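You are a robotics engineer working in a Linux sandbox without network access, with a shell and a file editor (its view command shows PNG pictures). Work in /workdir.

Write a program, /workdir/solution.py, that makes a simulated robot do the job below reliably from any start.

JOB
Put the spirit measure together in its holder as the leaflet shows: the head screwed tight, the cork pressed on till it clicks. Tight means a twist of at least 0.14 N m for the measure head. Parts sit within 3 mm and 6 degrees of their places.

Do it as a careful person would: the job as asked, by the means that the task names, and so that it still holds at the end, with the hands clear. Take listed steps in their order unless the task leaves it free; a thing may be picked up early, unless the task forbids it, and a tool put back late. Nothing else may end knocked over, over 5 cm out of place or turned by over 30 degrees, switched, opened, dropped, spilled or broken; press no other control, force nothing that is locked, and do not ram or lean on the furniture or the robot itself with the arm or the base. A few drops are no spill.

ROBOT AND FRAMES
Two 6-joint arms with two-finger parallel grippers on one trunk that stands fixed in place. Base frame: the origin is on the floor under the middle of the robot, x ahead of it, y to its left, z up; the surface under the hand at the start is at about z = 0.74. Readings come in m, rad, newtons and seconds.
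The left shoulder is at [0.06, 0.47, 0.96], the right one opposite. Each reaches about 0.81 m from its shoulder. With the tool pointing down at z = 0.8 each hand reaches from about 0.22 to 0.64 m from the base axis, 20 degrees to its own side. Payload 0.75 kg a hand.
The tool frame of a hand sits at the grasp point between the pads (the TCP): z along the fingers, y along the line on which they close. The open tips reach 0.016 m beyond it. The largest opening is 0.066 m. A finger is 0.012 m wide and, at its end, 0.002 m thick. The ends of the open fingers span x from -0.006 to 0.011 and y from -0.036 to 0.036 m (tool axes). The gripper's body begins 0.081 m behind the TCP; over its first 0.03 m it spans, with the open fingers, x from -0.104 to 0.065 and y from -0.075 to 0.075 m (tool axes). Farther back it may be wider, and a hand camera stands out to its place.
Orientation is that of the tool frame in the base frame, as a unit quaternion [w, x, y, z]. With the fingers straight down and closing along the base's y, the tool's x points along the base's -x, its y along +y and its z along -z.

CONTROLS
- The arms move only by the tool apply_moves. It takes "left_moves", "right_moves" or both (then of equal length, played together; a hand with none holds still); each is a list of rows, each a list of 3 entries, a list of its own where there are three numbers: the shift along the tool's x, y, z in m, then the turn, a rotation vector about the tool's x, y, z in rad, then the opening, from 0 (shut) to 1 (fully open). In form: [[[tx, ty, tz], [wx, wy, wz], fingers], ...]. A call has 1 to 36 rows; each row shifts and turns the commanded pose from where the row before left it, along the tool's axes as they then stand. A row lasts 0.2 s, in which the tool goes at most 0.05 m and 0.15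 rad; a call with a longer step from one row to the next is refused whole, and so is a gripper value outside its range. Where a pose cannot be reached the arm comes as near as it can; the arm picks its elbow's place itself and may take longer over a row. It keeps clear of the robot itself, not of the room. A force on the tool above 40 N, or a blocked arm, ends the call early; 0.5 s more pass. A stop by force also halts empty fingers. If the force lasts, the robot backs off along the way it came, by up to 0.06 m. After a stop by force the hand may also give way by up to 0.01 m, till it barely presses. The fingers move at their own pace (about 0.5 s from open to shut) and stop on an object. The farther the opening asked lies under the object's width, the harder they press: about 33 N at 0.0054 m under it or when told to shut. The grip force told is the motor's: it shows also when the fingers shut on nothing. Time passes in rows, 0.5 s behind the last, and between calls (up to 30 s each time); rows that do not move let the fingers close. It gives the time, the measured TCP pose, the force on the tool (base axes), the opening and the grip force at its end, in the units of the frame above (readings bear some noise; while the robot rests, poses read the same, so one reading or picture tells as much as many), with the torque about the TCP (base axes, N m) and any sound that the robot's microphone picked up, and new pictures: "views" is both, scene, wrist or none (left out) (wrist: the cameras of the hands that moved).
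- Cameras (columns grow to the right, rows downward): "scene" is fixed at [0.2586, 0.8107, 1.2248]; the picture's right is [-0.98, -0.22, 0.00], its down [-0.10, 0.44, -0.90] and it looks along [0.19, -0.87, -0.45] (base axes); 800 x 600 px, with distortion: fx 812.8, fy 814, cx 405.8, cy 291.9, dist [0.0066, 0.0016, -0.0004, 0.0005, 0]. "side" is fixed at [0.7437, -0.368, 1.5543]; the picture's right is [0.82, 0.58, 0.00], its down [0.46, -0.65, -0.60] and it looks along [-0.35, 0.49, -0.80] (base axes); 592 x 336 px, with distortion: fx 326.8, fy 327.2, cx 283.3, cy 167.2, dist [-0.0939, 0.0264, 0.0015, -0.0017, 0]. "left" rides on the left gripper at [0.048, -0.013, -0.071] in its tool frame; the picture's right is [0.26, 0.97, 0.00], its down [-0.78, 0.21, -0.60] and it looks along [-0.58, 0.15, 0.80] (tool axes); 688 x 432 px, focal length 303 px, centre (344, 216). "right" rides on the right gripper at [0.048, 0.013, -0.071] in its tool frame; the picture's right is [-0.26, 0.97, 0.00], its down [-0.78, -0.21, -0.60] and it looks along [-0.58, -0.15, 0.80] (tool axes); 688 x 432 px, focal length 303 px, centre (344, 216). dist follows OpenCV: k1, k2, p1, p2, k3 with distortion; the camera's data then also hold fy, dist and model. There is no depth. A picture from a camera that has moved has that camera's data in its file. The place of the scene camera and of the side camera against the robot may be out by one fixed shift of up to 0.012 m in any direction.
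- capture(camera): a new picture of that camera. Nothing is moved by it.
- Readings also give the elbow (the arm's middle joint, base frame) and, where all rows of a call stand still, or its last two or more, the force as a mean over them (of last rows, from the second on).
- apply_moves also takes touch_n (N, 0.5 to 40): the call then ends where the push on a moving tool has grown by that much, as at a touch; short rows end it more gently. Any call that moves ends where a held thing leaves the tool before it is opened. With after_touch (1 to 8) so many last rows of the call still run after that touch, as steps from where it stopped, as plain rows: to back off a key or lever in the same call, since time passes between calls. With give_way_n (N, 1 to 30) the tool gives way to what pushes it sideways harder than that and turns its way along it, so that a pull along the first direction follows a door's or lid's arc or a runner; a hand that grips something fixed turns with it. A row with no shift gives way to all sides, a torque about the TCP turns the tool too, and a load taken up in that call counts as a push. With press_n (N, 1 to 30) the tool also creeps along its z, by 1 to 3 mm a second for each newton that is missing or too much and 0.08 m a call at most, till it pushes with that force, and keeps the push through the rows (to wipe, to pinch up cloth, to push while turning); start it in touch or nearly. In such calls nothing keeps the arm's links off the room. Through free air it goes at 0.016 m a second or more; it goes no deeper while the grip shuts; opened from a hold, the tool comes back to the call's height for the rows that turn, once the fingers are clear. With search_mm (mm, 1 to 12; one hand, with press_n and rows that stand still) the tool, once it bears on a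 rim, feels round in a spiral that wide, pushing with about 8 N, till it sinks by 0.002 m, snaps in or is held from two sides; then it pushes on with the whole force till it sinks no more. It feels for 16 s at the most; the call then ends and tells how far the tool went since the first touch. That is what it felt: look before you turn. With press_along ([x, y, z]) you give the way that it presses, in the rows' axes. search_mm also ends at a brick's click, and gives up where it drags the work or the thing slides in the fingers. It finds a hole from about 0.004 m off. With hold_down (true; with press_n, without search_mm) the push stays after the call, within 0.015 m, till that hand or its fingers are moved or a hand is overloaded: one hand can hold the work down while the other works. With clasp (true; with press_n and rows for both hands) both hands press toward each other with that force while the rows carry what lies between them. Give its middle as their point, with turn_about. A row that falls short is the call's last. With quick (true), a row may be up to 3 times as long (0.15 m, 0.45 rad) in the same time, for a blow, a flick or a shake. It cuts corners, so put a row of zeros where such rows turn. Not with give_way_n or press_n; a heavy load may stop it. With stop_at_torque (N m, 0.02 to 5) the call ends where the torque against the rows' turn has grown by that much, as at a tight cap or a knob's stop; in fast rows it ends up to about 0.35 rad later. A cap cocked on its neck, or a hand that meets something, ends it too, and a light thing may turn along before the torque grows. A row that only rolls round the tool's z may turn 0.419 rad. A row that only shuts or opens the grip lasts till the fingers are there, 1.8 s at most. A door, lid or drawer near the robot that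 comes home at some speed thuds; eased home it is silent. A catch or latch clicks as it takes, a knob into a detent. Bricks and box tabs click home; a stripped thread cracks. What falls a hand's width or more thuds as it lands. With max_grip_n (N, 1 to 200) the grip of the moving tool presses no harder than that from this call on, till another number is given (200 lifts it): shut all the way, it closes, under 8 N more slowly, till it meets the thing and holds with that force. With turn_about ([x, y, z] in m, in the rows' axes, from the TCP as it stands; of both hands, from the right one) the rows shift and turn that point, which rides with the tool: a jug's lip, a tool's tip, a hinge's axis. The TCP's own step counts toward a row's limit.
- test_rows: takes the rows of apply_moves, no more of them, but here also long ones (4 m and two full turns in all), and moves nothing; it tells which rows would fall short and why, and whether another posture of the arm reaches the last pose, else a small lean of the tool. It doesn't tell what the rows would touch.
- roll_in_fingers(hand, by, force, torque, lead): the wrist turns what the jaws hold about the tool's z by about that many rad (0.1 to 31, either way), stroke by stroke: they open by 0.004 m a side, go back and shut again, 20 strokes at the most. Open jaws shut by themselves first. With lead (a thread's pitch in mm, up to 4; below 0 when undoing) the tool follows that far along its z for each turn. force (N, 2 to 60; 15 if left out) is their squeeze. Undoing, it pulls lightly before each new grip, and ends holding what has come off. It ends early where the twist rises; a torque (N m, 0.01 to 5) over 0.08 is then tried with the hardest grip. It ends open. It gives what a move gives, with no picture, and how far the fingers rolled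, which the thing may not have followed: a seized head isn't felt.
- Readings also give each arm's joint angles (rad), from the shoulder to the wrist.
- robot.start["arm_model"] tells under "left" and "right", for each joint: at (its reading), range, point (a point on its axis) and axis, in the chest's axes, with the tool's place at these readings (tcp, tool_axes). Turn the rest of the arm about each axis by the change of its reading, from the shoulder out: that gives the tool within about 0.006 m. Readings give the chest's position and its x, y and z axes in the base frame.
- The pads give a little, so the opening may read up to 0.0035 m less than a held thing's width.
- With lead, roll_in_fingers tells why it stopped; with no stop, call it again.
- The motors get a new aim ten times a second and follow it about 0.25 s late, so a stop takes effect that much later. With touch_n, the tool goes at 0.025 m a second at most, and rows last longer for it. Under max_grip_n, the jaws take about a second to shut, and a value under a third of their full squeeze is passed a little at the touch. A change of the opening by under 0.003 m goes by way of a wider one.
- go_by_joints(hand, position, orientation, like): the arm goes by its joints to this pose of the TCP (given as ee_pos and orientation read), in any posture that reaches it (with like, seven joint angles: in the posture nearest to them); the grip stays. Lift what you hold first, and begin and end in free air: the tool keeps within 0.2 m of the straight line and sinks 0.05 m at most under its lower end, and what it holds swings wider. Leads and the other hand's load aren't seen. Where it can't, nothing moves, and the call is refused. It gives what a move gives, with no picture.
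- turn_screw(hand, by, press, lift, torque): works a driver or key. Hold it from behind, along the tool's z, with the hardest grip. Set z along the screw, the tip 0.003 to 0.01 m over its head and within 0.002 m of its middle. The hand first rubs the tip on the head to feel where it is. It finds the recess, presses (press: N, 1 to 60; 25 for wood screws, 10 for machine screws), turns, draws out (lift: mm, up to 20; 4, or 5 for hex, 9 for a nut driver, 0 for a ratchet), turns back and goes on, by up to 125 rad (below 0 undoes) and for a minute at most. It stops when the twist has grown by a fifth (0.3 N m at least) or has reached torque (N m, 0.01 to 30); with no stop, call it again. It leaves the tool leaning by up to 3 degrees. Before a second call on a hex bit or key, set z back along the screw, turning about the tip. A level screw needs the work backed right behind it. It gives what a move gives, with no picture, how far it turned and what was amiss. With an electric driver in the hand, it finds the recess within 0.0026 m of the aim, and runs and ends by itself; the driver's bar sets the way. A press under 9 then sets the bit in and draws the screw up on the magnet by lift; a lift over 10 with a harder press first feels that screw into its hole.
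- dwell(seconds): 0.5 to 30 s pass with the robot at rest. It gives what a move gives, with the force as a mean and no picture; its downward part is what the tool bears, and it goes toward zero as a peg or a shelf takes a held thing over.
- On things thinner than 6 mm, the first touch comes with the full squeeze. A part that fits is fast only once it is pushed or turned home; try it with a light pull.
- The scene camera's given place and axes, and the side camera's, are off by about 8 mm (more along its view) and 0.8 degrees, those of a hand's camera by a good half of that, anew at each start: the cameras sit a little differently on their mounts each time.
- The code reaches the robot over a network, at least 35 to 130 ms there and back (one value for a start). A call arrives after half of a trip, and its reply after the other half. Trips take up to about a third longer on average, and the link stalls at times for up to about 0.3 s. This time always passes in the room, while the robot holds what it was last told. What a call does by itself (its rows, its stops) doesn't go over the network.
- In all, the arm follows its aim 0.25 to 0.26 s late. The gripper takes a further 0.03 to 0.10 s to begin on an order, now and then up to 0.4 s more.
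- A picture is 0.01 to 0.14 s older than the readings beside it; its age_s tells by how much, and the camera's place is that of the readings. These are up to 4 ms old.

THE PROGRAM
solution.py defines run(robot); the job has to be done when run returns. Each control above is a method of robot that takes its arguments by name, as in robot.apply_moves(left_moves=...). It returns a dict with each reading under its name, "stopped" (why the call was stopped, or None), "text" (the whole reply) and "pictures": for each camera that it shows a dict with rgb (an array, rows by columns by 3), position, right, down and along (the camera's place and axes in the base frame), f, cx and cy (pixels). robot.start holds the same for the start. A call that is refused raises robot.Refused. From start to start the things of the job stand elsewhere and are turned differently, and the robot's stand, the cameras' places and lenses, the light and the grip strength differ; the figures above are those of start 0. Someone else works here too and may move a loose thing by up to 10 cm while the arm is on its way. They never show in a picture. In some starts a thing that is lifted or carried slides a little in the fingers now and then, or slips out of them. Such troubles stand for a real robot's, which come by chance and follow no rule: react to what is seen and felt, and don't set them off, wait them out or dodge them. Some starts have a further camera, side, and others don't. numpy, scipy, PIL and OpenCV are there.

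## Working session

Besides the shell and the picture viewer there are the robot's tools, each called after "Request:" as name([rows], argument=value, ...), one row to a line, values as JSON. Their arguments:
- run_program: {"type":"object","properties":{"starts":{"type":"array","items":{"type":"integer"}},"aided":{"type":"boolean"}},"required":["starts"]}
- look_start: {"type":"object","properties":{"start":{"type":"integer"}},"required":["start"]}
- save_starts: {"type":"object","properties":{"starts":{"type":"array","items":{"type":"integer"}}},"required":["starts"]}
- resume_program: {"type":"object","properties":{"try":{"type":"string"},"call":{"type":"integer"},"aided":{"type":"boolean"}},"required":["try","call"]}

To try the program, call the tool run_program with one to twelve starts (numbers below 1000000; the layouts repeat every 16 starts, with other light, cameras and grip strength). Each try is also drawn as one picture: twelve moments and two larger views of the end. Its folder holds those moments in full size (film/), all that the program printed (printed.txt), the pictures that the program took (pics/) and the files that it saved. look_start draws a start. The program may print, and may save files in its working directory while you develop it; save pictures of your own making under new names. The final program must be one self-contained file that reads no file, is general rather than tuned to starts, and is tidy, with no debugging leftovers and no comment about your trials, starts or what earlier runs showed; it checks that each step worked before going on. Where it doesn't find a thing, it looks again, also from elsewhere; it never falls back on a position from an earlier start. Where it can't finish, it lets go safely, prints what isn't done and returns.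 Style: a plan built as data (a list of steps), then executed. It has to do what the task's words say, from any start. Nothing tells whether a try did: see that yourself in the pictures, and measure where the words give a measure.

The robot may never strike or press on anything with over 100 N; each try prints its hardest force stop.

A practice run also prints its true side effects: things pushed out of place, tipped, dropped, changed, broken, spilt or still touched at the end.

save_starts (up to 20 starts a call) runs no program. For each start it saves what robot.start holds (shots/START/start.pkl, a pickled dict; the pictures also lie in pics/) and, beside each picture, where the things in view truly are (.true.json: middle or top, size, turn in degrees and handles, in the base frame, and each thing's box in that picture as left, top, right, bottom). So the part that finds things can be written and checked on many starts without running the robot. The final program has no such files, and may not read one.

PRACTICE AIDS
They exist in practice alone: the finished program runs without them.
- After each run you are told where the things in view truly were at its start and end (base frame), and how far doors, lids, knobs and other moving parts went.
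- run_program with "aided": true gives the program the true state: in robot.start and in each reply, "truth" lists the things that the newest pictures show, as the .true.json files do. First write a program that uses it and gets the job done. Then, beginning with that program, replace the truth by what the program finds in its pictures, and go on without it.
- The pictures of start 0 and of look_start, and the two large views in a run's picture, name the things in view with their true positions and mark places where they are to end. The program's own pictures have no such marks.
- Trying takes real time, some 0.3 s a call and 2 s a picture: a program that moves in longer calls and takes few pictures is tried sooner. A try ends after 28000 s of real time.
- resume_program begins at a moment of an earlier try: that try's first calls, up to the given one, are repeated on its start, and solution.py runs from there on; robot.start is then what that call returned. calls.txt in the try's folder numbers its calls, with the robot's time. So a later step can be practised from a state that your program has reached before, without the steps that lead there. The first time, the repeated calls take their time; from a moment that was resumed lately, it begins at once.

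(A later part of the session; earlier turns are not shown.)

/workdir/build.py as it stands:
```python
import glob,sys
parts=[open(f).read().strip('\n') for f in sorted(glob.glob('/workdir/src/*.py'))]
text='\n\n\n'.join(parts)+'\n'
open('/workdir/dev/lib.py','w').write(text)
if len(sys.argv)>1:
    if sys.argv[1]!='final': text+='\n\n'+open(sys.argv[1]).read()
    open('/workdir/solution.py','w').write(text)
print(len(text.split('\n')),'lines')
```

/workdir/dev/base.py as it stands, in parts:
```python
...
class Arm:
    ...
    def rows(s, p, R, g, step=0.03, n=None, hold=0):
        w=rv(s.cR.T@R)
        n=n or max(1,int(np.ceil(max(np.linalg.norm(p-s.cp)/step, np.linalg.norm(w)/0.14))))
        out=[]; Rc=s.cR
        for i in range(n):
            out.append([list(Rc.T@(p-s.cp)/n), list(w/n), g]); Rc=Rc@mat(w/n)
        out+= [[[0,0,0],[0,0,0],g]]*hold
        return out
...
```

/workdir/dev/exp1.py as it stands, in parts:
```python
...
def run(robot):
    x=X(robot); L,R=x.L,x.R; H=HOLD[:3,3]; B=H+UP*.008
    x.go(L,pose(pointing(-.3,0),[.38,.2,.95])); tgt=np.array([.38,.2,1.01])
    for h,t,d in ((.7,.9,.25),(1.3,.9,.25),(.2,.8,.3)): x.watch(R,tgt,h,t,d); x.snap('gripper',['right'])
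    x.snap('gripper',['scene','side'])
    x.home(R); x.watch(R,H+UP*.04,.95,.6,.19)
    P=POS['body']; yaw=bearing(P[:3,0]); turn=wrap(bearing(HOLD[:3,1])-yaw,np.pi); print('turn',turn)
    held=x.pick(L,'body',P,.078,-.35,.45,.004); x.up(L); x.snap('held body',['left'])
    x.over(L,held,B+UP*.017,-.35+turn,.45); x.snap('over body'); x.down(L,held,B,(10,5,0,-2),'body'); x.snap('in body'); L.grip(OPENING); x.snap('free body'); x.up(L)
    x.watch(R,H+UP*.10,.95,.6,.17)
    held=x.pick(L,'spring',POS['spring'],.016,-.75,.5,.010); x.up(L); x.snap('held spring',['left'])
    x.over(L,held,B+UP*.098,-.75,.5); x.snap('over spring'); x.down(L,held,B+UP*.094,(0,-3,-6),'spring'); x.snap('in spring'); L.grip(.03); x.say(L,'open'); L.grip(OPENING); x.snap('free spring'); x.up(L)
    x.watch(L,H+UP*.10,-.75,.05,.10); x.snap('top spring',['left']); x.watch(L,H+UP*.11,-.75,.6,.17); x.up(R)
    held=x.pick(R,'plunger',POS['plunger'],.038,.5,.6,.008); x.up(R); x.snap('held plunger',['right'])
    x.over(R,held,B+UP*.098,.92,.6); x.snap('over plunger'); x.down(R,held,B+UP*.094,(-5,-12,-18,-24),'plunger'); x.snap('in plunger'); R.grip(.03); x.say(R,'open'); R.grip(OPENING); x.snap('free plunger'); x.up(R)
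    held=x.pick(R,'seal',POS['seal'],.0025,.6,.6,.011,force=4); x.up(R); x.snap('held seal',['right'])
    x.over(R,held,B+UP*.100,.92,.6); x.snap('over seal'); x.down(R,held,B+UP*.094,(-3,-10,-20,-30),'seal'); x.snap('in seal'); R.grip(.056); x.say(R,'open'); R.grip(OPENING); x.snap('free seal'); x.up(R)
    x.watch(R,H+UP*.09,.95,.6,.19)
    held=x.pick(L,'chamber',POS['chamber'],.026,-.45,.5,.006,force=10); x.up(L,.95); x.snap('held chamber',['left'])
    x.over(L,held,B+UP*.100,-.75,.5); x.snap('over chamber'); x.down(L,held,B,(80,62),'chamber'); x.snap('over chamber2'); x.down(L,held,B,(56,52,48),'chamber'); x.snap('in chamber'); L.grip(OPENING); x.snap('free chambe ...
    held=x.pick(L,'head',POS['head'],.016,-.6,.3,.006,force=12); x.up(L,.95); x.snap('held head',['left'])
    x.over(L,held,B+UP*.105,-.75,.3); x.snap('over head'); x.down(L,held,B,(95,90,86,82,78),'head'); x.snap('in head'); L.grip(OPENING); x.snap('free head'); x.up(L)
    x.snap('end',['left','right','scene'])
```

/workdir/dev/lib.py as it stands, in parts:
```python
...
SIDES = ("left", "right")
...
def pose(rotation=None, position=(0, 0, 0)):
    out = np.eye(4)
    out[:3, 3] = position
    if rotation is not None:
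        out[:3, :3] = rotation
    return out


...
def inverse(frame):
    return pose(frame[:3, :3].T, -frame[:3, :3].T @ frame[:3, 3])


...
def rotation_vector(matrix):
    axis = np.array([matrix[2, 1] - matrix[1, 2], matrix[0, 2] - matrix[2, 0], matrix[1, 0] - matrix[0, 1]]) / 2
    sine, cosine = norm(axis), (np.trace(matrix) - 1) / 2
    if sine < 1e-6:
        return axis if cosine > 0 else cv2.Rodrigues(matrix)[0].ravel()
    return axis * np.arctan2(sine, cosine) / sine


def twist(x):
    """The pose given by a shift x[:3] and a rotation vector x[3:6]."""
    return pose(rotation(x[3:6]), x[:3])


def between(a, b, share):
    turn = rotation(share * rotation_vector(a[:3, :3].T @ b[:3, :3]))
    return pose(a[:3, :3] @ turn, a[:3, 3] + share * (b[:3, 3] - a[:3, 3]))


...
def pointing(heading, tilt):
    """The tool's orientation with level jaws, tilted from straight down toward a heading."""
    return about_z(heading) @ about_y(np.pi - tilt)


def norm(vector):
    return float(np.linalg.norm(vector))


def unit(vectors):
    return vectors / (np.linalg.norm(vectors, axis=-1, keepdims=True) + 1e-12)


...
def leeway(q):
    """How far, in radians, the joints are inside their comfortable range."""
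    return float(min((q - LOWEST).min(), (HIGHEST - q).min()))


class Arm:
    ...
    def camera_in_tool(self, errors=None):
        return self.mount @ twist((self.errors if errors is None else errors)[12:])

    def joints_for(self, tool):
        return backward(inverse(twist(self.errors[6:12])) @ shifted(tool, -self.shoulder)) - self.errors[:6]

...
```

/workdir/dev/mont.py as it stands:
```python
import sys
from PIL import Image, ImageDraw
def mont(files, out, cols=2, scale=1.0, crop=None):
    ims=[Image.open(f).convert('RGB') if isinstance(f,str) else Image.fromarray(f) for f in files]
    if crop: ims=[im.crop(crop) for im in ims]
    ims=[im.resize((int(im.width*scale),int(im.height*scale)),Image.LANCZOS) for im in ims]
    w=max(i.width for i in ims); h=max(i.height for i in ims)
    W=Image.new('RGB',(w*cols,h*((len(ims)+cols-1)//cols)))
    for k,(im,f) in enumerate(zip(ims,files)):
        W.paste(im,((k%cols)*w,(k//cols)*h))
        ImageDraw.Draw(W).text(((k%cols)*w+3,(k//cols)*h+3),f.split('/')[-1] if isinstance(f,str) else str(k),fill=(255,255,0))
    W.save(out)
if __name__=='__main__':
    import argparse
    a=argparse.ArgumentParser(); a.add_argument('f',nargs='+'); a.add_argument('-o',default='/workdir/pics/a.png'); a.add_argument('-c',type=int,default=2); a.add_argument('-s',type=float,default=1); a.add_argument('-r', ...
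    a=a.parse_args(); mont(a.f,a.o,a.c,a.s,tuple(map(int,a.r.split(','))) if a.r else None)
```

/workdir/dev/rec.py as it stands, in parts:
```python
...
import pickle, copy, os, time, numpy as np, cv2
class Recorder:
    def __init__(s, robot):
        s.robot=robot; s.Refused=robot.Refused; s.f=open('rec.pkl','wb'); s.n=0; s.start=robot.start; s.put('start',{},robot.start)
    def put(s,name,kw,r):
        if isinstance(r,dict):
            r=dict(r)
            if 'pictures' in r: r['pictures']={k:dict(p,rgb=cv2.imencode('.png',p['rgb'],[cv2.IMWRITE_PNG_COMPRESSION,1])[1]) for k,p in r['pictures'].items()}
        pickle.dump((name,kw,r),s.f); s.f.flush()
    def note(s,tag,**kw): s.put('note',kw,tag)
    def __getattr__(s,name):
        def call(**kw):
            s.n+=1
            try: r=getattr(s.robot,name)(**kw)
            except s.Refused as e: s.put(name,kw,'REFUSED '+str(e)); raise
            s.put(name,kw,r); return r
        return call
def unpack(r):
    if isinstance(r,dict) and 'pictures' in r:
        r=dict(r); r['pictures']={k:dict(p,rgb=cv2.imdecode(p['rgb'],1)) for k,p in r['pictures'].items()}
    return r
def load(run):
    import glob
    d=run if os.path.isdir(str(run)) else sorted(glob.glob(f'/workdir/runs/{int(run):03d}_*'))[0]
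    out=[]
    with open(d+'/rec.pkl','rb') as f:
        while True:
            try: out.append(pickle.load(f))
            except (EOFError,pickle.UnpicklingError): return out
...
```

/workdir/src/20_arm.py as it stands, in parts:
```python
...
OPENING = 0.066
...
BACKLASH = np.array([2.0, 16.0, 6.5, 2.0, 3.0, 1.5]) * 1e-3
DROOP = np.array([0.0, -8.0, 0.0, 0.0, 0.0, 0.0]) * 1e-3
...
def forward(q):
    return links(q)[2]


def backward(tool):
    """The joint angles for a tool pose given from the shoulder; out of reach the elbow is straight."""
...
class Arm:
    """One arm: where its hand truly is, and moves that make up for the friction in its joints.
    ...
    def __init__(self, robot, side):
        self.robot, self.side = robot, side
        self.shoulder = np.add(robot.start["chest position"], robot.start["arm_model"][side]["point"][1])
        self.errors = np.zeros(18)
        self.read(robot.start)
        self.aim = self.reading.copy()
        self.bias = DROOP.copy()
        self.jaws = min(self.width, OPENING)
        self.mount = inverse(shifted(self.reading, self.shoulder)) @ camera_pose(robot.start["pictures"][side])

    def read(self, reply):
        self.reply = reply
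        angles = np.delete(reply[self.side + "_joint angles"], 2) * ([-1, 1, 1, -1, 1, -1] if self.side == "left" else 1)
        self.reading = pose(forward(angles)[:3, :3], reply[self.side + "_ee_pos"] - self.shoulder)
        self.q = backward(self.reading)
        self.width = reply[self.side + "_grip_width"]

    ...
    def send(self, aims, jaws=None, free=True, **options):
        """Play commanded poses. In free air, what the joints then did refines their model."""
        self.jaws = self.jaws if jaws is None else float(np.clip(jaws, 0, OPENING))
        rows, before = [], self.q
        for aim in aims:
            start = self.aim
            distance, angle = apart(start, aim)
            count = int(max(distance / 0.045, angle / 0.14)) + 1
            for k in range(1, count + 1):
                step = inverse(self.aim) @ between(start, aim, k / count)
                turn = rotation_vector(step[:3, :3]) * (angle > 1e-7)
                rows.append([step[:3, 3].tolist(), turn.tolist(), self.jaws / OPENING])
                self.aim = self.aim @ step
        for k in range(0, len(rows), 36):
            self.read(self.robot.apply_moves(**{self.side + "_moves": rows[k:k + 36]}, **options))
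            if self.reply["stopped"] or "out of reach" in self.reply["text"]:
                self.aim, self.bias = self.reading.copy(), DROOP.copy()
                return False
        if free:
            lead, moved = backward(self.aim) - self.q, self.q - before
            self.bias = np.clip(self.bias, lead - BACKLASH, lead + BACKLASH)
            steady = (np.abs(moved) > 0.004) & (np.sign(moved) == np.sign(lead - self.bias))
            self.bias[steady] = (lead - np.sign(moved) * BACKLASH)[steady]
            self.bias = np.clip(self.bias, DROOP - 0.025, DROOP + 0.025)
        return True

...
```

```bash
cd /workdir; python - <<'E'
import re
s=open('src/20_arm.py').read()
s=s.replace("""                step = inverse(self.aim) @ between(start, aim, k / count)
                turn = rotation_vector(step[:3, :3]) * (angle > 1e-7)
                rows.append([step[:3, 3].tolist(), turn.tolist(), self.jaws / OPENING])
                self.aim = self.aim @ step
""","""                goal = aim if k == count else between(start, aim, k / count)
                step = inverse(self.aim) @ goal
                turn = rotation_vector(step[:3, :3]) * (angle > 1e-7)
                rows.append([step[:3, 3].tolist(), turn.tolist(), self.jaws / OPENING])
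                self.aim = goal
""")
open('src/20_arm.py','w').write(s)
s=open('dev/rec.py').read()
s=s.replace("""            s.n+=1
            try: r=getattr""","""            s.n+=1; check(kw)
            if s.n>3000: raise SystemExit('too many calls')
            try: r=getattr""")
s=s.replace("class Recorder:","""def check(kw):
    for k in ('left_moves','right_moves'):
        if k in kw:
            A=np.array([np.r_[r[0],r[1],r[2]] for r in kw[k]],float)
            if not (np.isfinite(A).all() and 1<=len(A)<=36 and np.linalg.norm(A[:,:3],axis=1).max()<=.05 and np.linalg.norm(A[:,3:6],axis=1).max()<=.15 and A[:,6].min()>=0 and A[:,6].max()<=1): raise SystemExit(f'bad rows {A}')
class Recorder:""")
open('dev/rec.py','w').write(s)
E
cat > dev/mock.py <<'E'
"""dev only: kinematic stand-in for the robot"""
import pickle, numpy as np, lib
from lib import *
class Mock:
    class Refused(Exception): pass
    def __init__(s,start=0):
        s.start=pickle.load(open(f'/workdir/shots/{start}/start.pkl','rb')); s.t=0; s.A={k:Arm(s,k) for k in SIDES}; s.q={k:s.A[k].q.copy() for k in SIDES}; s.aim={k:s.A[k].aim.copy() for k in SIDES}; s.w={k:.066 for k in SIDES}; s.rows=0; s.calls=0
    def reply(s,pics=()):
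        r=dict(s.start,stopped=None,text='',time=round(s.t,1),pictures={k:s.start['pictures'][k] for k in pics}); s.calls+=1
        for k in SIDES:
            r[k+'_ee_pos']=np.round(forward(s.q[k])[:3,3]+s.A[k].shoulder,4); r[k+'_joint angles']=np.round(np.insert(s.q[k]*([-1,1,1,-1,1,-1] if k=='left' else 1),2,0),3); r[k+'_grip_width']=s.w[k]
        return r
    def apply_moves(s,**kw):
        for k in SIDES:
            for t,w,g in kw.get(k+'_moves',()):
                s.aim[k]=s.aim[k]@twist(np.r_[t,w]); c=backward(s.aim[k]); s.t+=.2; s.rows+=1
                if c[2]<.25 or c[4]<.1 or c[1]>1.22: print('MOCK limit',k,c)
                c=c-DROOP*.8; s.q[k]=np.clip(s.q[k],c-BACKLASH*1.25,c+BACKLASH*1.25); s.w[k]=g*.066
        s.t+=.6; return s.reply()
    def capture(s,camera): return s.reply([camera])
E
python build.py dev/exp1.py; mkdir -p /tmp/w; cd /tmp/w; timeout 100 python -c "
import sys; sys.path[:0]=['/workdir','/workdir/dev']
import solution,mock
m=mock.Mock(); solution.run(m); print(m.calls,m.rows)" | cut -c1-130
```

```text
322 lines
LEEWAY [ 1.6207  0.9643  0.2081 -0.8523  1.7374  1.2153]
MOCK limit right [ 1.6222  0.97    0.2032 -0.8534  1.7397  1.2159]
MOCK limit right [ 1.6222  0.97    0.2032 -0.8534  1.7397  1.2159]
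turn -0.4080709471283779
16 at body True left t 28.2 [0.4145 0.3385 0.8222] w 0.066 0.0 F [-0.6, -0.6, -0.6] [0.03, 0.02, 0.0] lead [-4.8  1.  -6.8] None [
18 gripped left t 29.4 [0.4145 0.3385 0.8222] w 0.0 0.0 F [-0.6, -0.6, -0.6] [0.03, 0.02, 0.0] lead [-4.8  1.  -6.8] None ['']
25 over True left t 38.4 [0.4833 0.0768 0.848 ] w 0.0 0.0 F [-0.6, -0.6, -0.6] [0.03, 0.02, 0.0] lead [-1.8  3.7 -8.7] None ['']
28 body 10 miss [ 0.5 -0.5 10.1] left t 40.0 [0.484  0.0759 0.8409] w 0.0 0.0 F [-0.6, -0.6, -0.6] [0.03, 0.02, 0.0] lead [-1.3  2
29 body 5 miss [ 0.6 -0.4  5.3] left t 41.4 [0.4837 0.0764 0.8361] w 0.0 0.0 F [-0.6, -0.6, -0.6] [0.03, 0.02, 0.0] lead [ -1.7   
30 body 0 miss [-0.2  0.2 -0.9] left t 42.8 [0.4837 0.0762 0.83  ] w 0.0 0.0 F [-0.6, -0.6, -0.6] [0.03, 0.02, 0.0] lead [ 1.4  0.
31 body -2 miss [-0.3  0.3 -2.4] left t 43.8 [0.4837 0.0762 0.8284] w 0.0 0.0 F [-0.6, -0.6, -0.6] [0.03, 0.02, 0.0] lead [ 1.5  0
43 at spring True left t 55.8 [0.5585 0.0841 0.7654] w 0.066 0.0 F [-0.6, -0.6, -0.6] [0.03, 0.02, 0.0] lead [ 0.7  0.9 -5.6] None
45 gripped left t 57.0 [0.5585 0.0841 0.7654] w 0.0 0.0 F [-0.6, -0.6, -0.6] [0.03, 0.02, 0.0] lead [ 0.7  0.9 -5.6] None ['']
51 over True left t 64.4 [0.4804 0.0796 0.8723] w 0.0 0.0 F [-0.6, -0.6, -0.6] [0.03, 0.02, 0.0] lead [ -1.2   3.5 -10.3] None [''
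54 spring 0 miss [ 0. -0.  0.] left t 65.8 [0.4803 0.0796 0.8683] w 0.0 0.0 F [-0.6, -0.6, -0.6] [0.03, 0.02, 0.0] lead [ -1.4   3
55 spring -3 miss [-0.  0. -3.] left t 67.0 [0.4803 0.0796 0.8652] w 0.0 0.0 F [-0.6, -0.6, -0.6] [0.03, 0.02, 0.0] lead [ -1.4   
56 spring -6 miss [-0.  0. -6.] left t 68.2 [0.4803 0.0796 0.8623] w 0.0 0.0 F [-0.6, -0.6, -0.6] [0.03, 0.02, 0.0] lead [ -1.4   
59 open left t 69.4 [0.4803 0.0796 0.8623] w 0.03 0.0 F [-0.6, -0.6, -0.6] [0.03, 0.02, 0.0] lead [ -1.4   3.6 -10.2] None ['']
73 at plunger True right t 88.8 [ 0.5817 -0.2212  0.7851] w 0.066 0.1 F [-0.1, -0.2, -1.4] [0.03, 0.01, -0.02] lead [ 1.2 -0.9 -4.
75 gripped right t 90.0 [ 0.5817 -0.2212  0.7851] w 0.0 0.1 F [-0.1, -0.2, -1.4] [0.03, 0.01, -0.02] lead [ 1.2 -0.9 -4.9] None ['
82 over True right t 99.4 [0.4806 0.0762 0.8922] w 0.0 0.1 F [-0.1, -0.2, -1.4] [0.03, 0.01, -0.02] lead [  0.2  -2.7 -12.3] None 
85 plunger -5 miss [ 0.  0. -5.] right t 101.2 [0.4807 0.0761 0.8832] w 0.0 0.1 F [-0.1, -0.2, -1.4] [0.03, 0.01, -0.02] lead [  0
86 plunger -12 miss [  0.   0. -12.] right t 102.8 [0.4808 0.0762 0.8762] w 0.0 0.1 F [-0.1, -0.2, -1.4] [0.03, 0.01, -0.02] lead 
87 plunger -18 miss [  0.1   0.  -18. ] right t 104.4 [0.4808 0.0761 0.8702] w 0.0 0.1 F [-0.1, -0.2, -1.4] [0.03, 0.01, -0.02] le
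88 plunger -24 miss [  0.1   0.3 -22.9] right t 106.0 [0.481  0.0765 0.8653] w 0.0 0.1 F [-0.1, -0.2, -1.4] [0.03, 0.01, -0.02] le
91 open right t 107.2 [0.481  0.0765 0.8653] w 0.03 0.1 F [-0.1, -0.2, -1.4] [0.03, 0.01, -0.02] lead [ 0.2 -2.7 -9. ] None ['']
LEEWAY [ 0.6225  0.2579  2.3395 -2.8712  0.0619  2.9108]
MOCK limit right [ 0.6206  0.2287  2.3355 -2.5514  0.0919  2.5902]
MOCK limit right [ 0.6203  0.2403  2.3394 -2.6584  0.0809  2.6972]
MOCK limit right [ 0.62    0.2519  2.3433 -2.7655  0.07    2.8042]
MOCK limit right [ 0.6197  0.2635  2.3473 -2.8725  0.059   2.9112]
MOCK limit right [ 0.6197  0.2635  2.3473 -2.8725  0.059   2.9112]
MOCK limit right [ 0.6194  0.2775  2.328  -2.8493  0.0539  2.8877]
MOCK limit right [ 0.6185  0.2918  2.3261 -2.9117  0.0658  2.9494]
101 at seal True right t 125.6 [ 0.3933 -0.2409  0.7733] w 0.066 0.1 F [-0.1, -0.2, -1.4] [0.03, 0.01, -0.02] lead [ 0.8  1.6 -3.3
103 gripped right t 126.8 [ 0.3933 -0.2409  0.7733] w 0.0 0.1 F [-0.1, -0.2, -1.4] [0.03, 0.01, -0.02] lead [ 0.8  1.6 -3.3] None 
MOCK limit right [ 0.6199  0.3409  2.3069 -2.9747  0.0952  3.0139]
MOCK limit right [ 0.6258  0.2936  2.3288 -2.8697  0.071   2.9136]
MOCK limit right [ 0.627   0.2465  2.3035 -1.3683  0.0202  1.4126]
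MOCK limit right [ 0.6193  0.2012  2.3014 -0.2929  0.0535  0.3304]
109 over True right t 136.4 [0.4797 0.0747 0.8611] w 0.0 0.1 F [-0.1, -0.2, -1.4] [0.03, 0.01, -0.02] lead [ -0.   -3.4 -12.2] Non
112 seal -3 miss [ 0.  -0.1 -2.9] right t 138.2 [0.4797 0.0746 0.8521] w 0.0 0.1 F [-0.1, -0.2, -1.4] [0.03, 0.01, -0.02] lead [ -
113 seal -10 miss [ -0.3  -0.4 -11.2] right t 139.8 [0.4795 0.0744 0.8439] w 0.0 0.1 F [-0.1, -0.2, -1.4] [0.03, 0.01, -0.02] lead
114 seal -20 miss [  0.1  -0.1 -20. ] right t 141.6 [0.4797 0.0746 0.8351] w 0.0 0.1 F [-0.1, -0.2, -1.4] [0.03, 0.01, -0.02] lead
115 seal -30 miss [ -0.   -0.  -30.1] right t 143.6 [0.4797 0.0748 0.825 ] w 0.0 0.1 F [-0.1, -0.2, -1.4] [0.03, 0.01, -0.02] lead
118 open right t 144.8 [0.4797 0.0748 0.825 ] w 0.056 0.1 F [-0.1, -0.2, -1.4] [0.03, 0.01, -0.02] lead [-0.3 -2.3 -5.7] None ['']
128 at chamber True left t 158.8 [0.6172 0.2175 0.7703] w 0.066 0.0 F [-0.6, -0.6, -0.6] [0.03, 0.02, 0.0] lead [ 0.7  1.  -5.1] N
130 gripped left t 160.0 [0.6172 0.2175 0.7703] w 0.0 0.0 F [-0.6, -0.6, -0.6] [0.03, 0.02, 0.0] lead [ 0.7  1.  -5.1] None ['']
136 over True left t 168.0 [0.4816 0.0785 0.8808] w 0.0 0.0 F [-0.6, -0.6, -0.6] [0.03, 0.02, 0.0] lead [ -1.1   3.3 -10.4] None [
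139 chamber 80 miss [ 0.3  0.3 80. ] left t 171.0 [0.4818 0.0788 0.8607] w 0.0 0.0 F [-0.6, -0.6, -0.6] [0.03, 0.02, 0.0] lead [ -
140 chamber 62 miss [ 0.2  0.2 62. ] left t 173.8 [0.4818 0.0787 0.8427] w 0.0 0.0 F [-0.6, -0.6, -0.6] [0.03, 0.02, 0.0] lead [ -
143 chamber 56 miss [ 0.2  0.2 56.1] left t 175.2 [0.4817 0.0787 0.8368] w 0.0 0.0 F [-0.6, -0.6, -0.6] [0.03, 0.02, 0.0] lead [ -
144 chamber 52 miss [ 0.1  0.2 52.1] left t 176.6 [0.4817 0.0787 0.8328] w 0.0 0.0 F [-0.6, -0.6, -0.6] [0.03, 0.02, 0.0] lead [ -
145 chamber 48 miss [-0.5  0.8 47. ] left t 178.0 [0.4813 0.079  0.8277] w 0.0 0.0 F [-0.6, -0.6, -0.6] [0.03, 0.02, 0.0] lead [-0
156 at head True left t 189.8 [0.3933 0.2339 0.7611] w 0.066 0.0 F [-0.6, -0.6, -0.6] [0.03, 0.02, 0.0] lead [ 0.5 -1.4 -3.6] None
158 gripped left t 191.0 [0.3933 0.2339 0.7611] w 0.0 0.0 F [-0.6, -0.6, -0.6] [0.03, 0.02, 0.0] lead [ 0.5 -1.4 -3.6] None ['']
164 over True left t 199.4 [0.4828 0.0775 0.8749] w 0.0 0.0 F [-0.6, -0.6, -0.6] [0.03, 0.02, 0.0] lead [ -1.3   2.9 -10.3] None [
167 head 95 miss [ 0.  0. 95.] left t 201.4 [0.4829 0.0775 0.8649] w 0.0 0.0 F [-0.6, -0.6, -0.6] [0.03, 0.02, 0.0] lead [ -1.4   
168 head 90 miss [ 0.1 -0.  90. ] left t 202.8 [0.483  0.0775 0.8599] w 0.0 0.0 F [-0.6, -0.6, -0.6] [0.03, 0.02, 0.0] lead [ -1.5
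169 head 86 miss [-0.6  0.5 85. ] left t 204.2 [0.4825 0.0778 0.8548] w 0.0 0.0 F [-0.6, -0.6, -0.6] [0.03, 0.02, 0.0] lead [ 1.4 
170 head 82 miss [ 0.1  0.  82.2] left t 205.4 [0.483  0.0775 0.8521] w 0.0 0.0 F [-0.6, -0.6, -0.6] [0.03, 0.02, 0.0] lead [-1.2 
171 head 78 miss [-0. -0. 78.] left t 206.8 [0.4829 0.0775 0.8479] w 0.0 0.0 F [-0.6, -0.6, -0.6] [0.03, 0.02, 0.0] lead [ -1.5   
180 705
```

```bash
cd /workdir; sed -i 's/(1.3,.9,.25),(.2,.8,.3)/(1.1,1.15,.25),(.2,.8,.3)/; s/,.0025,.6,.6,.011,force=4)/,.0025,1.25,.58,.011,force=4)/; s/x.over(R,held,B+UP\*.100,.92,.6)/x.over(R,held,B+UP*.100,.92,.58)/' dev/exp1.py; python build.py dev/exp1.py; cd /tmp/w; timeout 100 python -c "
import sys; sys.path[:0]=['/workdir','/workdir/dev']
import solution,mock
m=mock.Mock(); solution.run(m); print(m.calls,m.rows)" | grep -E "MOCK|LEEW|^[0-9]+ [0-9]+$"
```

```text
322 lines
LEEWAY [ 1.1883  0.2345  1.8162 -2.1822  0.0936  2.2319]
MOCK limit right [ 1.1869  0.2079  1.8245 -2.1849  0.09    2.233 ]
MOCK limit right [ 1.1869  0.2079  1.8245 -2.1849  0.09    2.233 ]
LEEWAY [ 1.6207  0.9643  0.2081 -0.8523  1.7374  1.2153]
MOCK limit right [ 1.6218  0.9699  0.2027 -0.8492  1.7381  1.211 ]
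MOCK limit right [ 1.6218  0.9699  0.2027 -0.8492  1.7381  1.211 ]
180 681
```

```bash
cd /workdir; sed -i 's/((.7,.9,.25),(1.1,1.15,.25),(.2,.8,.3))/((1.1,.75,.25),(1.9,1.1,.25),(.2,.8,.3))/' dev/exp1.py; python - <<'E'
import sys; sys.path[:0]=['/workdir','/workdir/dev']
from lib import *
import mock
m=mock.Mock(); a=m.A['right']; C=a.camera_in_tool(); ray=C[:3,:3]@unit(np.array([0,-.24,1]))
for h in (.3,.7,1.1,1.5,1.9):
  for t in (.6,.8,1.0,1.2):
    R=pointing(h,t); T=pose(R,np.array([.36,.1,1.0])-R@(C[:3,3]+ray*.25)); print(h,t,round(leeway(a.joints_for(T)),2),end=' | ')
  print()
E
```

```text
0.3 0.6 -0.14 | 0.3 0.8 0.38 | 0.3 1.0 0.4 | 0.3 1.2 0.35 | 
0.7 0.6 0.55 | 0.7 0.8 0.6 | 0.7 1.0 0.41 | 0.7 1.2 0.44 | 
1.1 0.6 0.73 | 1.1 0.8 0.33 | 1.1 1.0 -0.1 | 1.1 1.2 -0.82 | 
1.5 0.6 0.6 | 1.5 0.8 0.59 | 1.5 1.0 0.41 | 1.5 1.2 0.44 | 
1.9 0.6 0.06 | 1.9 0.8 0.47 | 1.9 1.0 0.71 | 1.9 1.2 0.67 | 
```

```bash
cd /workdir; sed -i 's/((1.1,.75,.25),(1.9,1.1,.25),(.2,.8,.3))/((.4,1.1,.25),(1.1,.7,.25),(1.9,1.15,.25))/; s/\[.38,.2,.95\]/[.36,.1,.95]/; s/\[.38,.2,1.01\]/[.36,.1,1.0]/' dev/exp1.py; python build.py dev/exp1.py; cd /tmp/w; timeout 100 python -c "
import sys; sys.path[:0]=['/workdir','/workdir/dev']
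import solution,mock
m=mock.Mock(); solution.run(m); print(m.calls,m.rows)" | grep -E "MOCK|LEEW|^[0-9]+ [0-9]+$"
```

```text
322 lines
181 692
```

Request:
run_program(starts=[0])

```text
start 0: the program ran to its end; ended at 361 s after 285 calls; force stops 0; side effects: none; picture: runs/010_start0/film.png
truly, at the start (base frame, m): measure body middle [0.409, 0.341, 0.787], turned -67.0 degrees; measure spring middle [0.558, 0.085, 0.751], turned 25.0 degrees; brass plunger middle [0.582, -0.217, 0.763], turned -53.0 degrees; red seal middle [0.395, -0.237, 0.76], turned -103.0 degrees; clear chamber middle [0.614, 0.22, 0.758], turned -66.0 degrees; measure head middle [0.389, 0.236, 0.765], turned 154.0 degrees; tapered cork middle [0.536, -0.01, 0.752], turned 179.0 degrees; draining board middle [0.409, -0.177, 0.751], turned -103.0 degrees
truly, at the end (base frame, m): measure body middle [0.48, 0.079, 0.795], turned -90.0 degrees; measure spring middle [0.558, 0.085, 0.751], turned 25.0 degrees; brass plunger middle [0.48, 0.079, 0.817], turned -41.0 degrees; red seal middle [0.383, -0.229, 0.761], turned -124.0 degrees; clear chamber middle [0.48, 0.079, 0.812], turned -84.0 degrees; measure head middle [0.48, 0.079, 0.859], turned 146.0 degrees; tapered cork middle [0.536, -0.01, 0.752], turned 179.0 degrees; draining board middle [0.394, -0.175, 0.751], turned -107.0 degrees; leaflet middle [0.78, 0.072, 0.873], turned -92.0 degrees
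 end (1 is at the shoulder); short by 0.008 m and 0.0 rad)']
187 open right t 249.5 [0.4961 0.0804 0.8873] w 0.0563 0.0 F [0.4, 0.8, 0.4] [-0.11, 0.1, -0.01] lead [-2.9  2.7  7.4] None []
211 at chamber False left t 278.4 [0.6188 0.2168 0.7722] w 0.0661 0.0 F [3.9, -2.5, 0.1] [0.07, 0.18, 0.02] lead [ 1.6 13.   4.5] None []
213 gripped left t 281.6 [0.6192 0.2167 0.7718] w 0.0403 8.6 F [-0.8, 0.7, 1.3] [0.05, 0.03, 0.01] lead [ 1.2 13.1  4.9] None []
226 over False left t 297.4 [0.4841 0.0765 0.882 ] w 0.0403 8.8 F [-5.2, 5.5, -1.1] [-0.09, -0.05, -0.02] lead [7.1 7.5 5. ] None []
229 chamber 80 miss [ 0.1  0.1 79.3] left t 300.6 [0.4835 0.0769 0.8615] w 0.0403 8.9 F [2.6, 0.1, 2.5] [0.1, 0.18, 0.02] lead [ 4.3  9.7 -1.8] None []
230 chamber 62 miss [-0.3  0.2 62.5] left t 303.2 [0.4831 0.077  0.8448] w 0.0403 8.6 F [0.9, -1.4, 2.8] [0.14, 0.14, 0.05] lead [ 4.6  9.7 -3. ] None []
233 chamber 56 miss [ 0.1 -0.3 56.2] left t 305.2 [0.4835 0.0765 0.8385] w 0.0403 8.6 F [2.0, -1.1, 2.0] [0.16, 0.16, 0.01] lead [ 5.5 11.6 -2.7] None []
234 chamber 52 miss [ 0.6  0.8 52.2] left t 306.6 [0.484  0.0776 0.8344] w 0.0403 8.9 F [0.5, -0.4, 2.2] [0.1, 0.13, 0.01] lead [ 5.2 10.8 -2.6] None []
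235 chamber 48 miss [ 0.3  1.1 47.9] left t 308.1 [0.4838 0.0778 0.8301] w 0.0403 8.3 F [0.2, 0.4, 1.7] [0.14, 0.16, 0.03] lead [ 3.9  8.9 -2.3] None []
258 at head False left t 333.2 [0.3932 0.2331 0.7629] w 0.0661 0.1 F [-2.8, 1.2, 0.7] [0.13, 0.13, 0.0] lead [5.1 5.5 3. ] None []
260 gripped left t 336.1 [0.3957 0.2339 0.7638] w 0.0498 10.2 F [-1.2, 1.4, 0.1] [0.02, -0.02, 0.03] lead [2.7 4.7 2.1] None []
269 over True left t 348.1 [0.4853 0.0774 0.8772] w 0.0498 10.0 F [-6.9, 6.6, -1.3] [-0.13, -0.14, -0.01] lead [5.6 6.4 1.9] None []
272 head 95 miss [ 0.1 -0.2 94.3] left t 350.3 [0.4852 0.0771 0.8668] w 0.0498 9.9 F [0.4, 0.4, 1.0] [0.09, 0.17, 0.03] lead [ 3.7  8.5 -1.4] None []
273 head 90 miss [ 0.4 -0.9 90.4] left t 351.7 [0.4854 0.0765 0.863 ] w 0.0498 10.3 F [2.1, -1.8, 1.8] [0.13, 0.19, 0.01] lead [ 4.4 10.3 -2.5] None []
274 head 86 miss [ 0.1 -0.6 85.9] left t 353.1 [0.4852 0.0766 0.8584] w 0.0498 9.5 F [2.1, -1.3, 1.5] [0.12, 0.2, 0.02] lead [ 4.6 10.1 -1.9] None []
275 head 82 miss [ 0.7 -1.1 83.7] left t 354.4 [0.4856 0.0763 0.8562] w 0.0498 9.8 F [1.0, -2.0, 3.1] [0.17, 0.15, 0.01] lead [ 4.1 10.5 -3.7] None []
276 head 78 miss [ 2.1 -1.8 83.6] left t 355.8 [0.487  0.0757 0.8562] w 0.0498 9.7 F [1.1, 0.3, 9.0] [0.09, 0.29, -0.03] lead [ 2.9 11.1 -7.5] None []
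```

```bash
cat /workdir/runs/010*/printed.txt | cut -c1-230
```

```text
turn -0.4080709471283779
30 at body False left t 45.4 [0.4134 0.3381 0.8216] w 0.0661 0.0 F [-4.2, 1.4, 1.3] [-0.01, -0.06, -0.01] lead [ 2.5  2.  -2.9] None []
32 gripped left t 47.1 [0.4146 0.3385 0.822 ] w 0.0171 32.4 F [-4.4, 2.6, 0.5] [-0.08, -0.15, 0.04] lead [ 1.3  1.6 -3.3] None []
45 over False left t 62.7 [0.4828 0.0764 0.8471] w 0.0171 32.6 F [-6.0, 5.8, 0.5] [0.1, 0.05, -0.01] lead [ 2.2 -0.5 -0.9] None []
48 body 10 miss [ 1.1 -0.2 10.7] left t 64.8 [0.4833 0.0779 0.8414] w 0.0171 33.0 F [2.0, -1.3, 2.4] [0.15, 0.14, 0.0] lead [-1.2  2.2 -5.7] None []
49 body 5 miss [ 1.3 -0.4  6.4] left t 66.2 [0.4837 0.0775 0.8371] w 0.0171 32.7 F [2.2, -1.7, 1.3] [0.12, 0.16, -0.02] lead [-1.9  0.4 -3.1] None []
50 body 0 miss [0.6 0.1 1.4] left t 67.8 [0.4828 0.0781 0.8321] w 0.0171 33.3 F [1.7, -1.3, 2.0] [0.14, 0.14, 0.01] lead [-2.1  0.7 -6.4] None []
51 body -2 miss [ 1.6 -0.7 -1.1] left t 69.0 [0.4842 0.077  0.8296] w 0.0171 33.2 F [-6.0, 5.1, 1.2] [-0.14, -0.12, 0.01] lead [-0.1 -1.1 -1.8] None []
76 at spring False left t 102.3 [0.5648 0.0809 0.7841] w 0.0655 0.0 F [17.3, -8.8, 24.5] [-0.07, 2.16, 0.29] lead [-27.2   9.7 -50.8] None []
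78 gripped left t 104.1 [0.5524 0.066  0.7843] w 0.0 25.9 F [11.0, -16.1, 23.7] [0.83, 1.84, 0.65] lead [-14.9  24.5 -50.7] None []
91 over False left t 119.5 [0.4744 0.0584 0.891 ] w 0.0 26.1 F [9.3, -5.0, 18.9] [-0.19, 2.16, 0.27] lead [-12.2   3.4 -29.2] None []
94 spring 0 miss [-1.4 -2.5  3.2] left t 121.2 [0.4756 0.0572 0.8902] w 0.0 25.7 F [0.0, 4.7, 15.0] [-0.77, 1.88, 0.1] lead [ -8.9   1.7 -26.7] None []
95 spring -3 miss [-0.2 -3.7  2.6] left t 122.8 [0.4765 0.0564 0.8897] w 0.0 25.8 F [8.4, -4.7, 19.9] [-0.17, 2.54, 0.15] lead [-11.9   5.  -31. ] None []
96 spring -6 miss [-0.5 -4.4  1.4] left t 124.7 [0.4762 0.0559 0.8886] w 0.0 25.6 F [9.3, -5.6, 22.9] [-0.37, 2.84, 0.08] lead [-12.2   5.9 -35.1] None []
99 open left t 126.5 [0.4756 0.0563 0.8879] w 0.03 0.1 F [7.3, -3.0, 19.8] [-0.52, 2.41, 0.25] lead [-11.6   5.6 -34.4] None []
104 STOP left t 130.5 [0.4768 0.0627 0.9116] w 0.0661 0.0 F [-2.3, 9.6, -1.0] [-0.57, 0.26, 0.0] lead [0. 0. 0.] None ['left hand out of reach, approached as far as the arm can: row 1 (row 1: the arm would meet the other arm; shor
123 at plunger False right t 154.4 [ 0.5808 -0.2207  0.7843] w 0.0661 0.1 F [-3.6, -1.3, -1.9] [0.09, -0.15, 0.0] lead [ 5.9 -1.9  9.2] None []
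125 gripped right t 156.2 [ 0.5819 -0.2208  0.7858] w 0.0106 32.9 F [-2.8, -0.8, 0.3] [0.04, -0.16, -0.02] lead [ 4.8 -1.7  7.7] None []
138 over False right t 176.5 [0.4869 0.0654 0.8781] w 0.0106 33.0 F [-4.8, -16.9, -0.9] [0.6, 0.03, 0.65] lead [-12.6  11.9   0.1] None []
141 plunger -5 miss [  9.3  -8.9 -11.7] right t 179.2 [0.4885 0.0675 0.8771] w 0.0106 33.1 F [-0.8, -19.4, 7.3] [0.62, 0.95, 1.1] lead [-23.7  17.5 -13.6] None []
142 plunger -12 miss [  9.1  -7.8 -12.6] right t 181.4 [0.4883 0.0682 0.8761] w 0.0106 32.9 F [7.7, -8.1, 7.8] [0.61, 1.03, 1.01] lead [-24.1  15.7 -13.2] None []
143 plunger -18 miss [ 10.8  -5.3 -14.8] right t 183.7 [0.4896 0.07   0.8739] w 0.0106 33.2 F [10.5, -4.5, 12.9] [0.57, 1.08, 1.05] lead [-26.   12.9 -21.8] None []
144 plunger -24 miss [  9.8  -5.1 -22.5] right t 186.1 [0.4888 0.0697 0.8662] w 0.0106 32.7 F [7.4, -6.9, 11.4] [0.61, 1.38, 0.94] lead [-26.   11.9 -25.5] None []
147 open right t 188.5 [0.4922 0.0672 0.8654] w 0.0297 0.1 F [-0.4, -3.2, 0.2] [0.29, 0.12, 0.25] lead [0. 0. 0.] None ["right hand out of reach, approached as far as the arm can: row 1 (row 1: the arm can't take that pose from th
170 at seal False right t 227.4 [ 0.3863 -0.223   0.77  ] w 0.0655 0.1 F [-0.9, 0.7, -1.0] [-0.14, -0.07, -0.14] lead [ 30.8 -17.6  30.8] None []
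172 gripped right t 232.5 [ 0.3888 -0.2227  0.7721] w 0.0207 2.0 F [0.5, 0.7, -0.2] [-0.17, -0.07, -0.07] lead [ 28.3 -18.   28.7] None []
LEEWAY [ 0.9542  1.151   0.2081 -0.056   1.2014  0.0808]
176 STOP right t 238.8 [0.4896 0.0789 0.9103] w 0.0 18.0 F [1.4, -5.9, 3.0] [0.28, 0.43, 0.5] lead [0. 0. 0.] None ['right hand out of reach, approached as far as the arm can: row 20 (row 20: the arm would meet the other arm; shor
LEEWAY [ 0.9521  1.12    0.4634 -0.0586  0.9773  0.0869]
177 STOP right t 239.6 [0.4896 0.0789 0.9102] w 0.0 18.2 F [1.7, -6.1, 1.9] [0.29, 0.27, 0.5] lead [0. 0. 0.] None ['right hand out of reach, approached as far as the arm can: row 1 (row 1: the arm would meet the other arm; short 
178 over False right t 240.7 [0.4913 0.0805 0.911 ] w 0.0 18.5 F [-2.0, -10.8, 3.1] [0.57, 0.23, 0.61] lead [0. 0. 0.] None ['right hand out of reach, approached as far as the arm can: row 2 (row 2: the arm would meet the other ar
181 seal -3 miss [ 12.  -14.5  58.1] right t 242.3 [0.4916 0.0815 0.9113] w 0.0 18.2 F [0.3, -11.8, 4.9] [0.63, 0.5, 0.81] lead [0. 0. 0.] None ['right hand out of reach, approached as far as the arm can: row 3 (row 3: joint 2 at 
182 seal -10 miss [ 12.9 -14.5  41.4] right t 244.1 [0.4927 0.0817 0.8944] w 0.0 18.3 F [1.9, -10.0, 0.7] [0.46, 0.15, 0.59] lead [0. 0. 0.] None ['right hand out of reach, approached as far as the arm can: row 5 (row 5: joint 2 a
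183 seal -20 miss [ 13.  -14.4  43.5] right t 245.2 [0.4927 0.0817 0.8965] w 0.0 18.1 F [2.8, -8.7, 1.7] [0.5, 0.26, 0.62] lead [0. 0. 0.] None ['right hand out of reach, approached as far as the arm can: row 1 (row 1: joint 2 at 
184 seal -30 miss [ 13.7 -13.   41.7] right t 246.4 [0.4934 0.0831 0.8948] w 0.0 18.3 F [3.7, -9.9, 5.0] [0.64, 0.59, 0.89] lead [0. 0. 0.] None ['right hand out of reach, approached as far as the arm can: row 2 (row 2: joint 2 at
187 open right t 249.5 [0.4961 0.0804 0.8873] w 0.0563 0.0 F [0.4, 0.8, 0.4] [-0.11, 0.1, -0.01] lead [-2.9  2.7  7.4] None []
211 at chamber False left t 278.4 [0.6188 0.2168 0.7722] w 0.0661 0.0 F [3.9, -2.5, 0.1] [0.07, 0.18, 0.02] lead [ 1.6 13.   4.5] None []
213 gripped left t 281.6 [0.6192 0.2167 0.7718] w 0.0403 8.6 F [-0.8, 0.7, 1.3] [0.05, 0.03, 0.01] lead [ 1.2 13.1  4.9] None []
226 over False left t 297.4 [0.4841 0.0765 0.882 ] w 0.0403 8.8 F [-5.2, 5.5, -1.1] [-0.09, -0.05, -0.02] lead [7.1 7.5 5. ] None []
229 chamber 80 miss [ 0.1  0.1 79.3] left t 300.6 [0.4835 0.0769 0.8615] w 0.0403 8.9 F [2.6, 0.1, 2.5] [0.1, 0.18, 0.02] lead [ 4.3  9.7 -1.8] None []
230 chamber 62 miss [-0.3  0.2 62.5] left t 303.2 [0.4831 0.077  0.8448] w 0.0403 8.6 F [0.9, -1.4, 2.8] [0.14, 0.14, 0.05] lead [ 4.6  9.7 -3. ] None []
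233 chamber 56 miss [ 0.1 -0.3 56.2] left t 305.2 [0.4835 0.0765 0.8385] w 0.0403 8.6 F [2.0, -1.1, 2.0] [0.16, 0.16, 0.01] lead [ 5.5 11.6 -2.7] None []
234 chamber 52 miss [ 0.6  0.8 52.2] left t 306.6 [0.484  0.0776 0.8344] w 0.0403 8.9 F [0.5, -0.4, 2.2] [0.1, 0.13, 0.01] lead [ 5.2 10.8 -2.6] None []
235 chamber 48 miss [ 0.3  1.1 47.9] left t 308.1 [0.4838 0.0778 0.8301] w 0.0403 8.3 F [0.2, 0.4, 1.7] [0.14, 0.16, 0.03] lead [ 3.9  8.9 -2.3] None []
258 at head False left t 333.2 [0.3932 0.2331 0.7629] w 0.0661 0.1 F [-2.8, 1.2, 0.7] [0.13, 0.13, 0.0] lead [5.1 5.5 3. ] None []
260 gripped left t 336.1 [0.3957 0.2339 0.7638] w 0.0498 10.2 F [-1.2, 1.4, 0.1] [0.02, -0.02, 0.03] lead [2.7 4.7 2.1] None []
269 over True left t 348.1 [0.4853 0.0774 0.8772] w 0.0498 10.0 F [-6.9, 6.6, -1.3] [-0.13, -0.14, -0.01] lead [5.6 6.4 1.9] None []
272 head 95 miss [ 0.1 -0.2 94.3] left t 350.3 [0.4852 0.0771 0.8668] w 0.0498 9.9 F [0.4, 0.4, 1.0] [0.09, 0.17, 0.03] lead [ 3.7  8.5 -1.4] None []
273 head 90 miss [ 0.4 -0.9 90.4] left t 351.7 [0.4854 0.0765 0.863 ] w 0.0498 10.3 F [2.1, -1.8, 1.8] [0.13, 0.19, 0.01] lead [ 4.4 10.3 -2.5] None []
274 head 86 miss [ 0.1 -0.6 85.9] left t 353.1 [0.4852 0.0766 0.8584] w 0.0498 9.5 F [2.1, -1.3, 1.5] [0.12, 0.2, 0.02] lead [ 4.6 10.1 -1.9] None []
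275 head 82 miss [ 0.7 -1.1 83.7] left t 354.4 [0.4856 0.0763 0.8562] w 0.0498 9.8 F [1.0, -2.0, 3.1] [0.17, 0.15, 0.01] lead [ 4.1 10.5 -3.7] None []
276 head 78 miss [ 2.1 -1.8 83.6] left t 355.8 [0.487  0.0757 0.8562] w 0.0498 9.7 F [1.1, 0.3, 9.0] [0.09, 0.29, -0.03] lead [ 2.9 11.1 -7.5] None []
```

View /workdir/runs/010_start0/film.png

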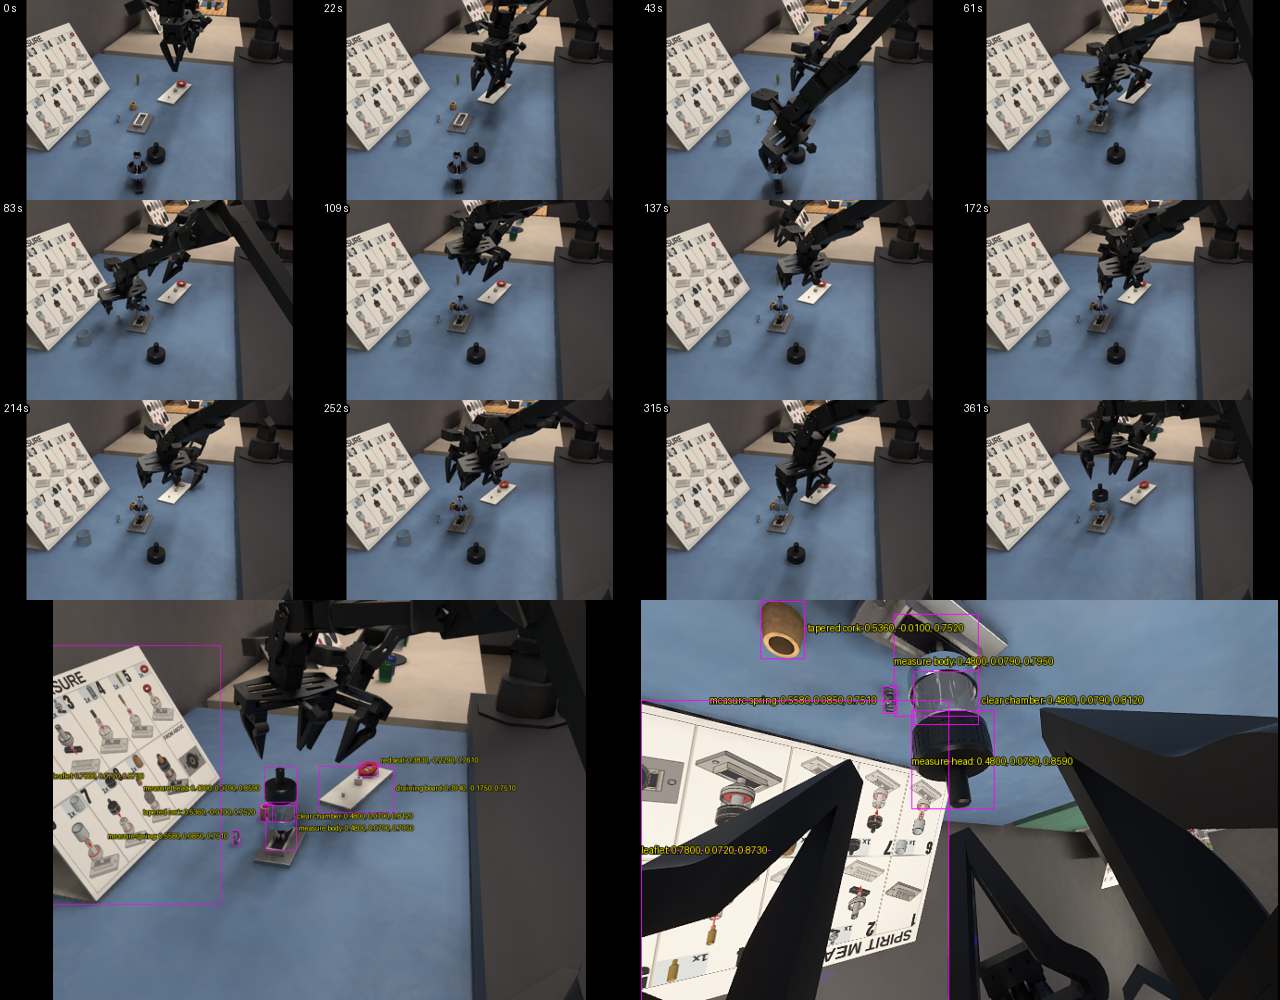

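```bash
cd /workdir/dev; cat > snaps.py <<'E'
import rec,sys,cv2,numpy as np
from mont import mont
def snaps(run):
    L=rec.load(run); out=[]
    for i,(n,k,r) in enumerate(L):
        if n=='capture':
            nx=L[i+1] if i+1<len(L) and L[i+1][0]=='note' else ('',{},'')
            out.append((nx[2],k['camera'],rec.unpack(r),nx[1]))
    return out
if __name__=='__main__':
    ims=[]
    for tag,c,r,k in snaps(sys.argv[1]):
        if any(w in tag for w in sys.argv[2].split(',')):
            im=(255*(r['pictures'][c]['rgb']/255)**.65).astype(np.uint8); cv2.putText(im,f'{tag} {c}',(20,15),0,.5,(255,255,0)); ims.append(im)
    mont(ims,'/workdir/pics/a.png',int(sys.argv[3]),float(sys.argv[4]))
E
python snaps.py 10 gripper 3 0.9; cp ../pics/a.png ../pics/b.png; python snaps.py 10 body,"pre spring","over head","free head","over chamber2","free chamber" 4 0.7
```

```text
(no output)
```

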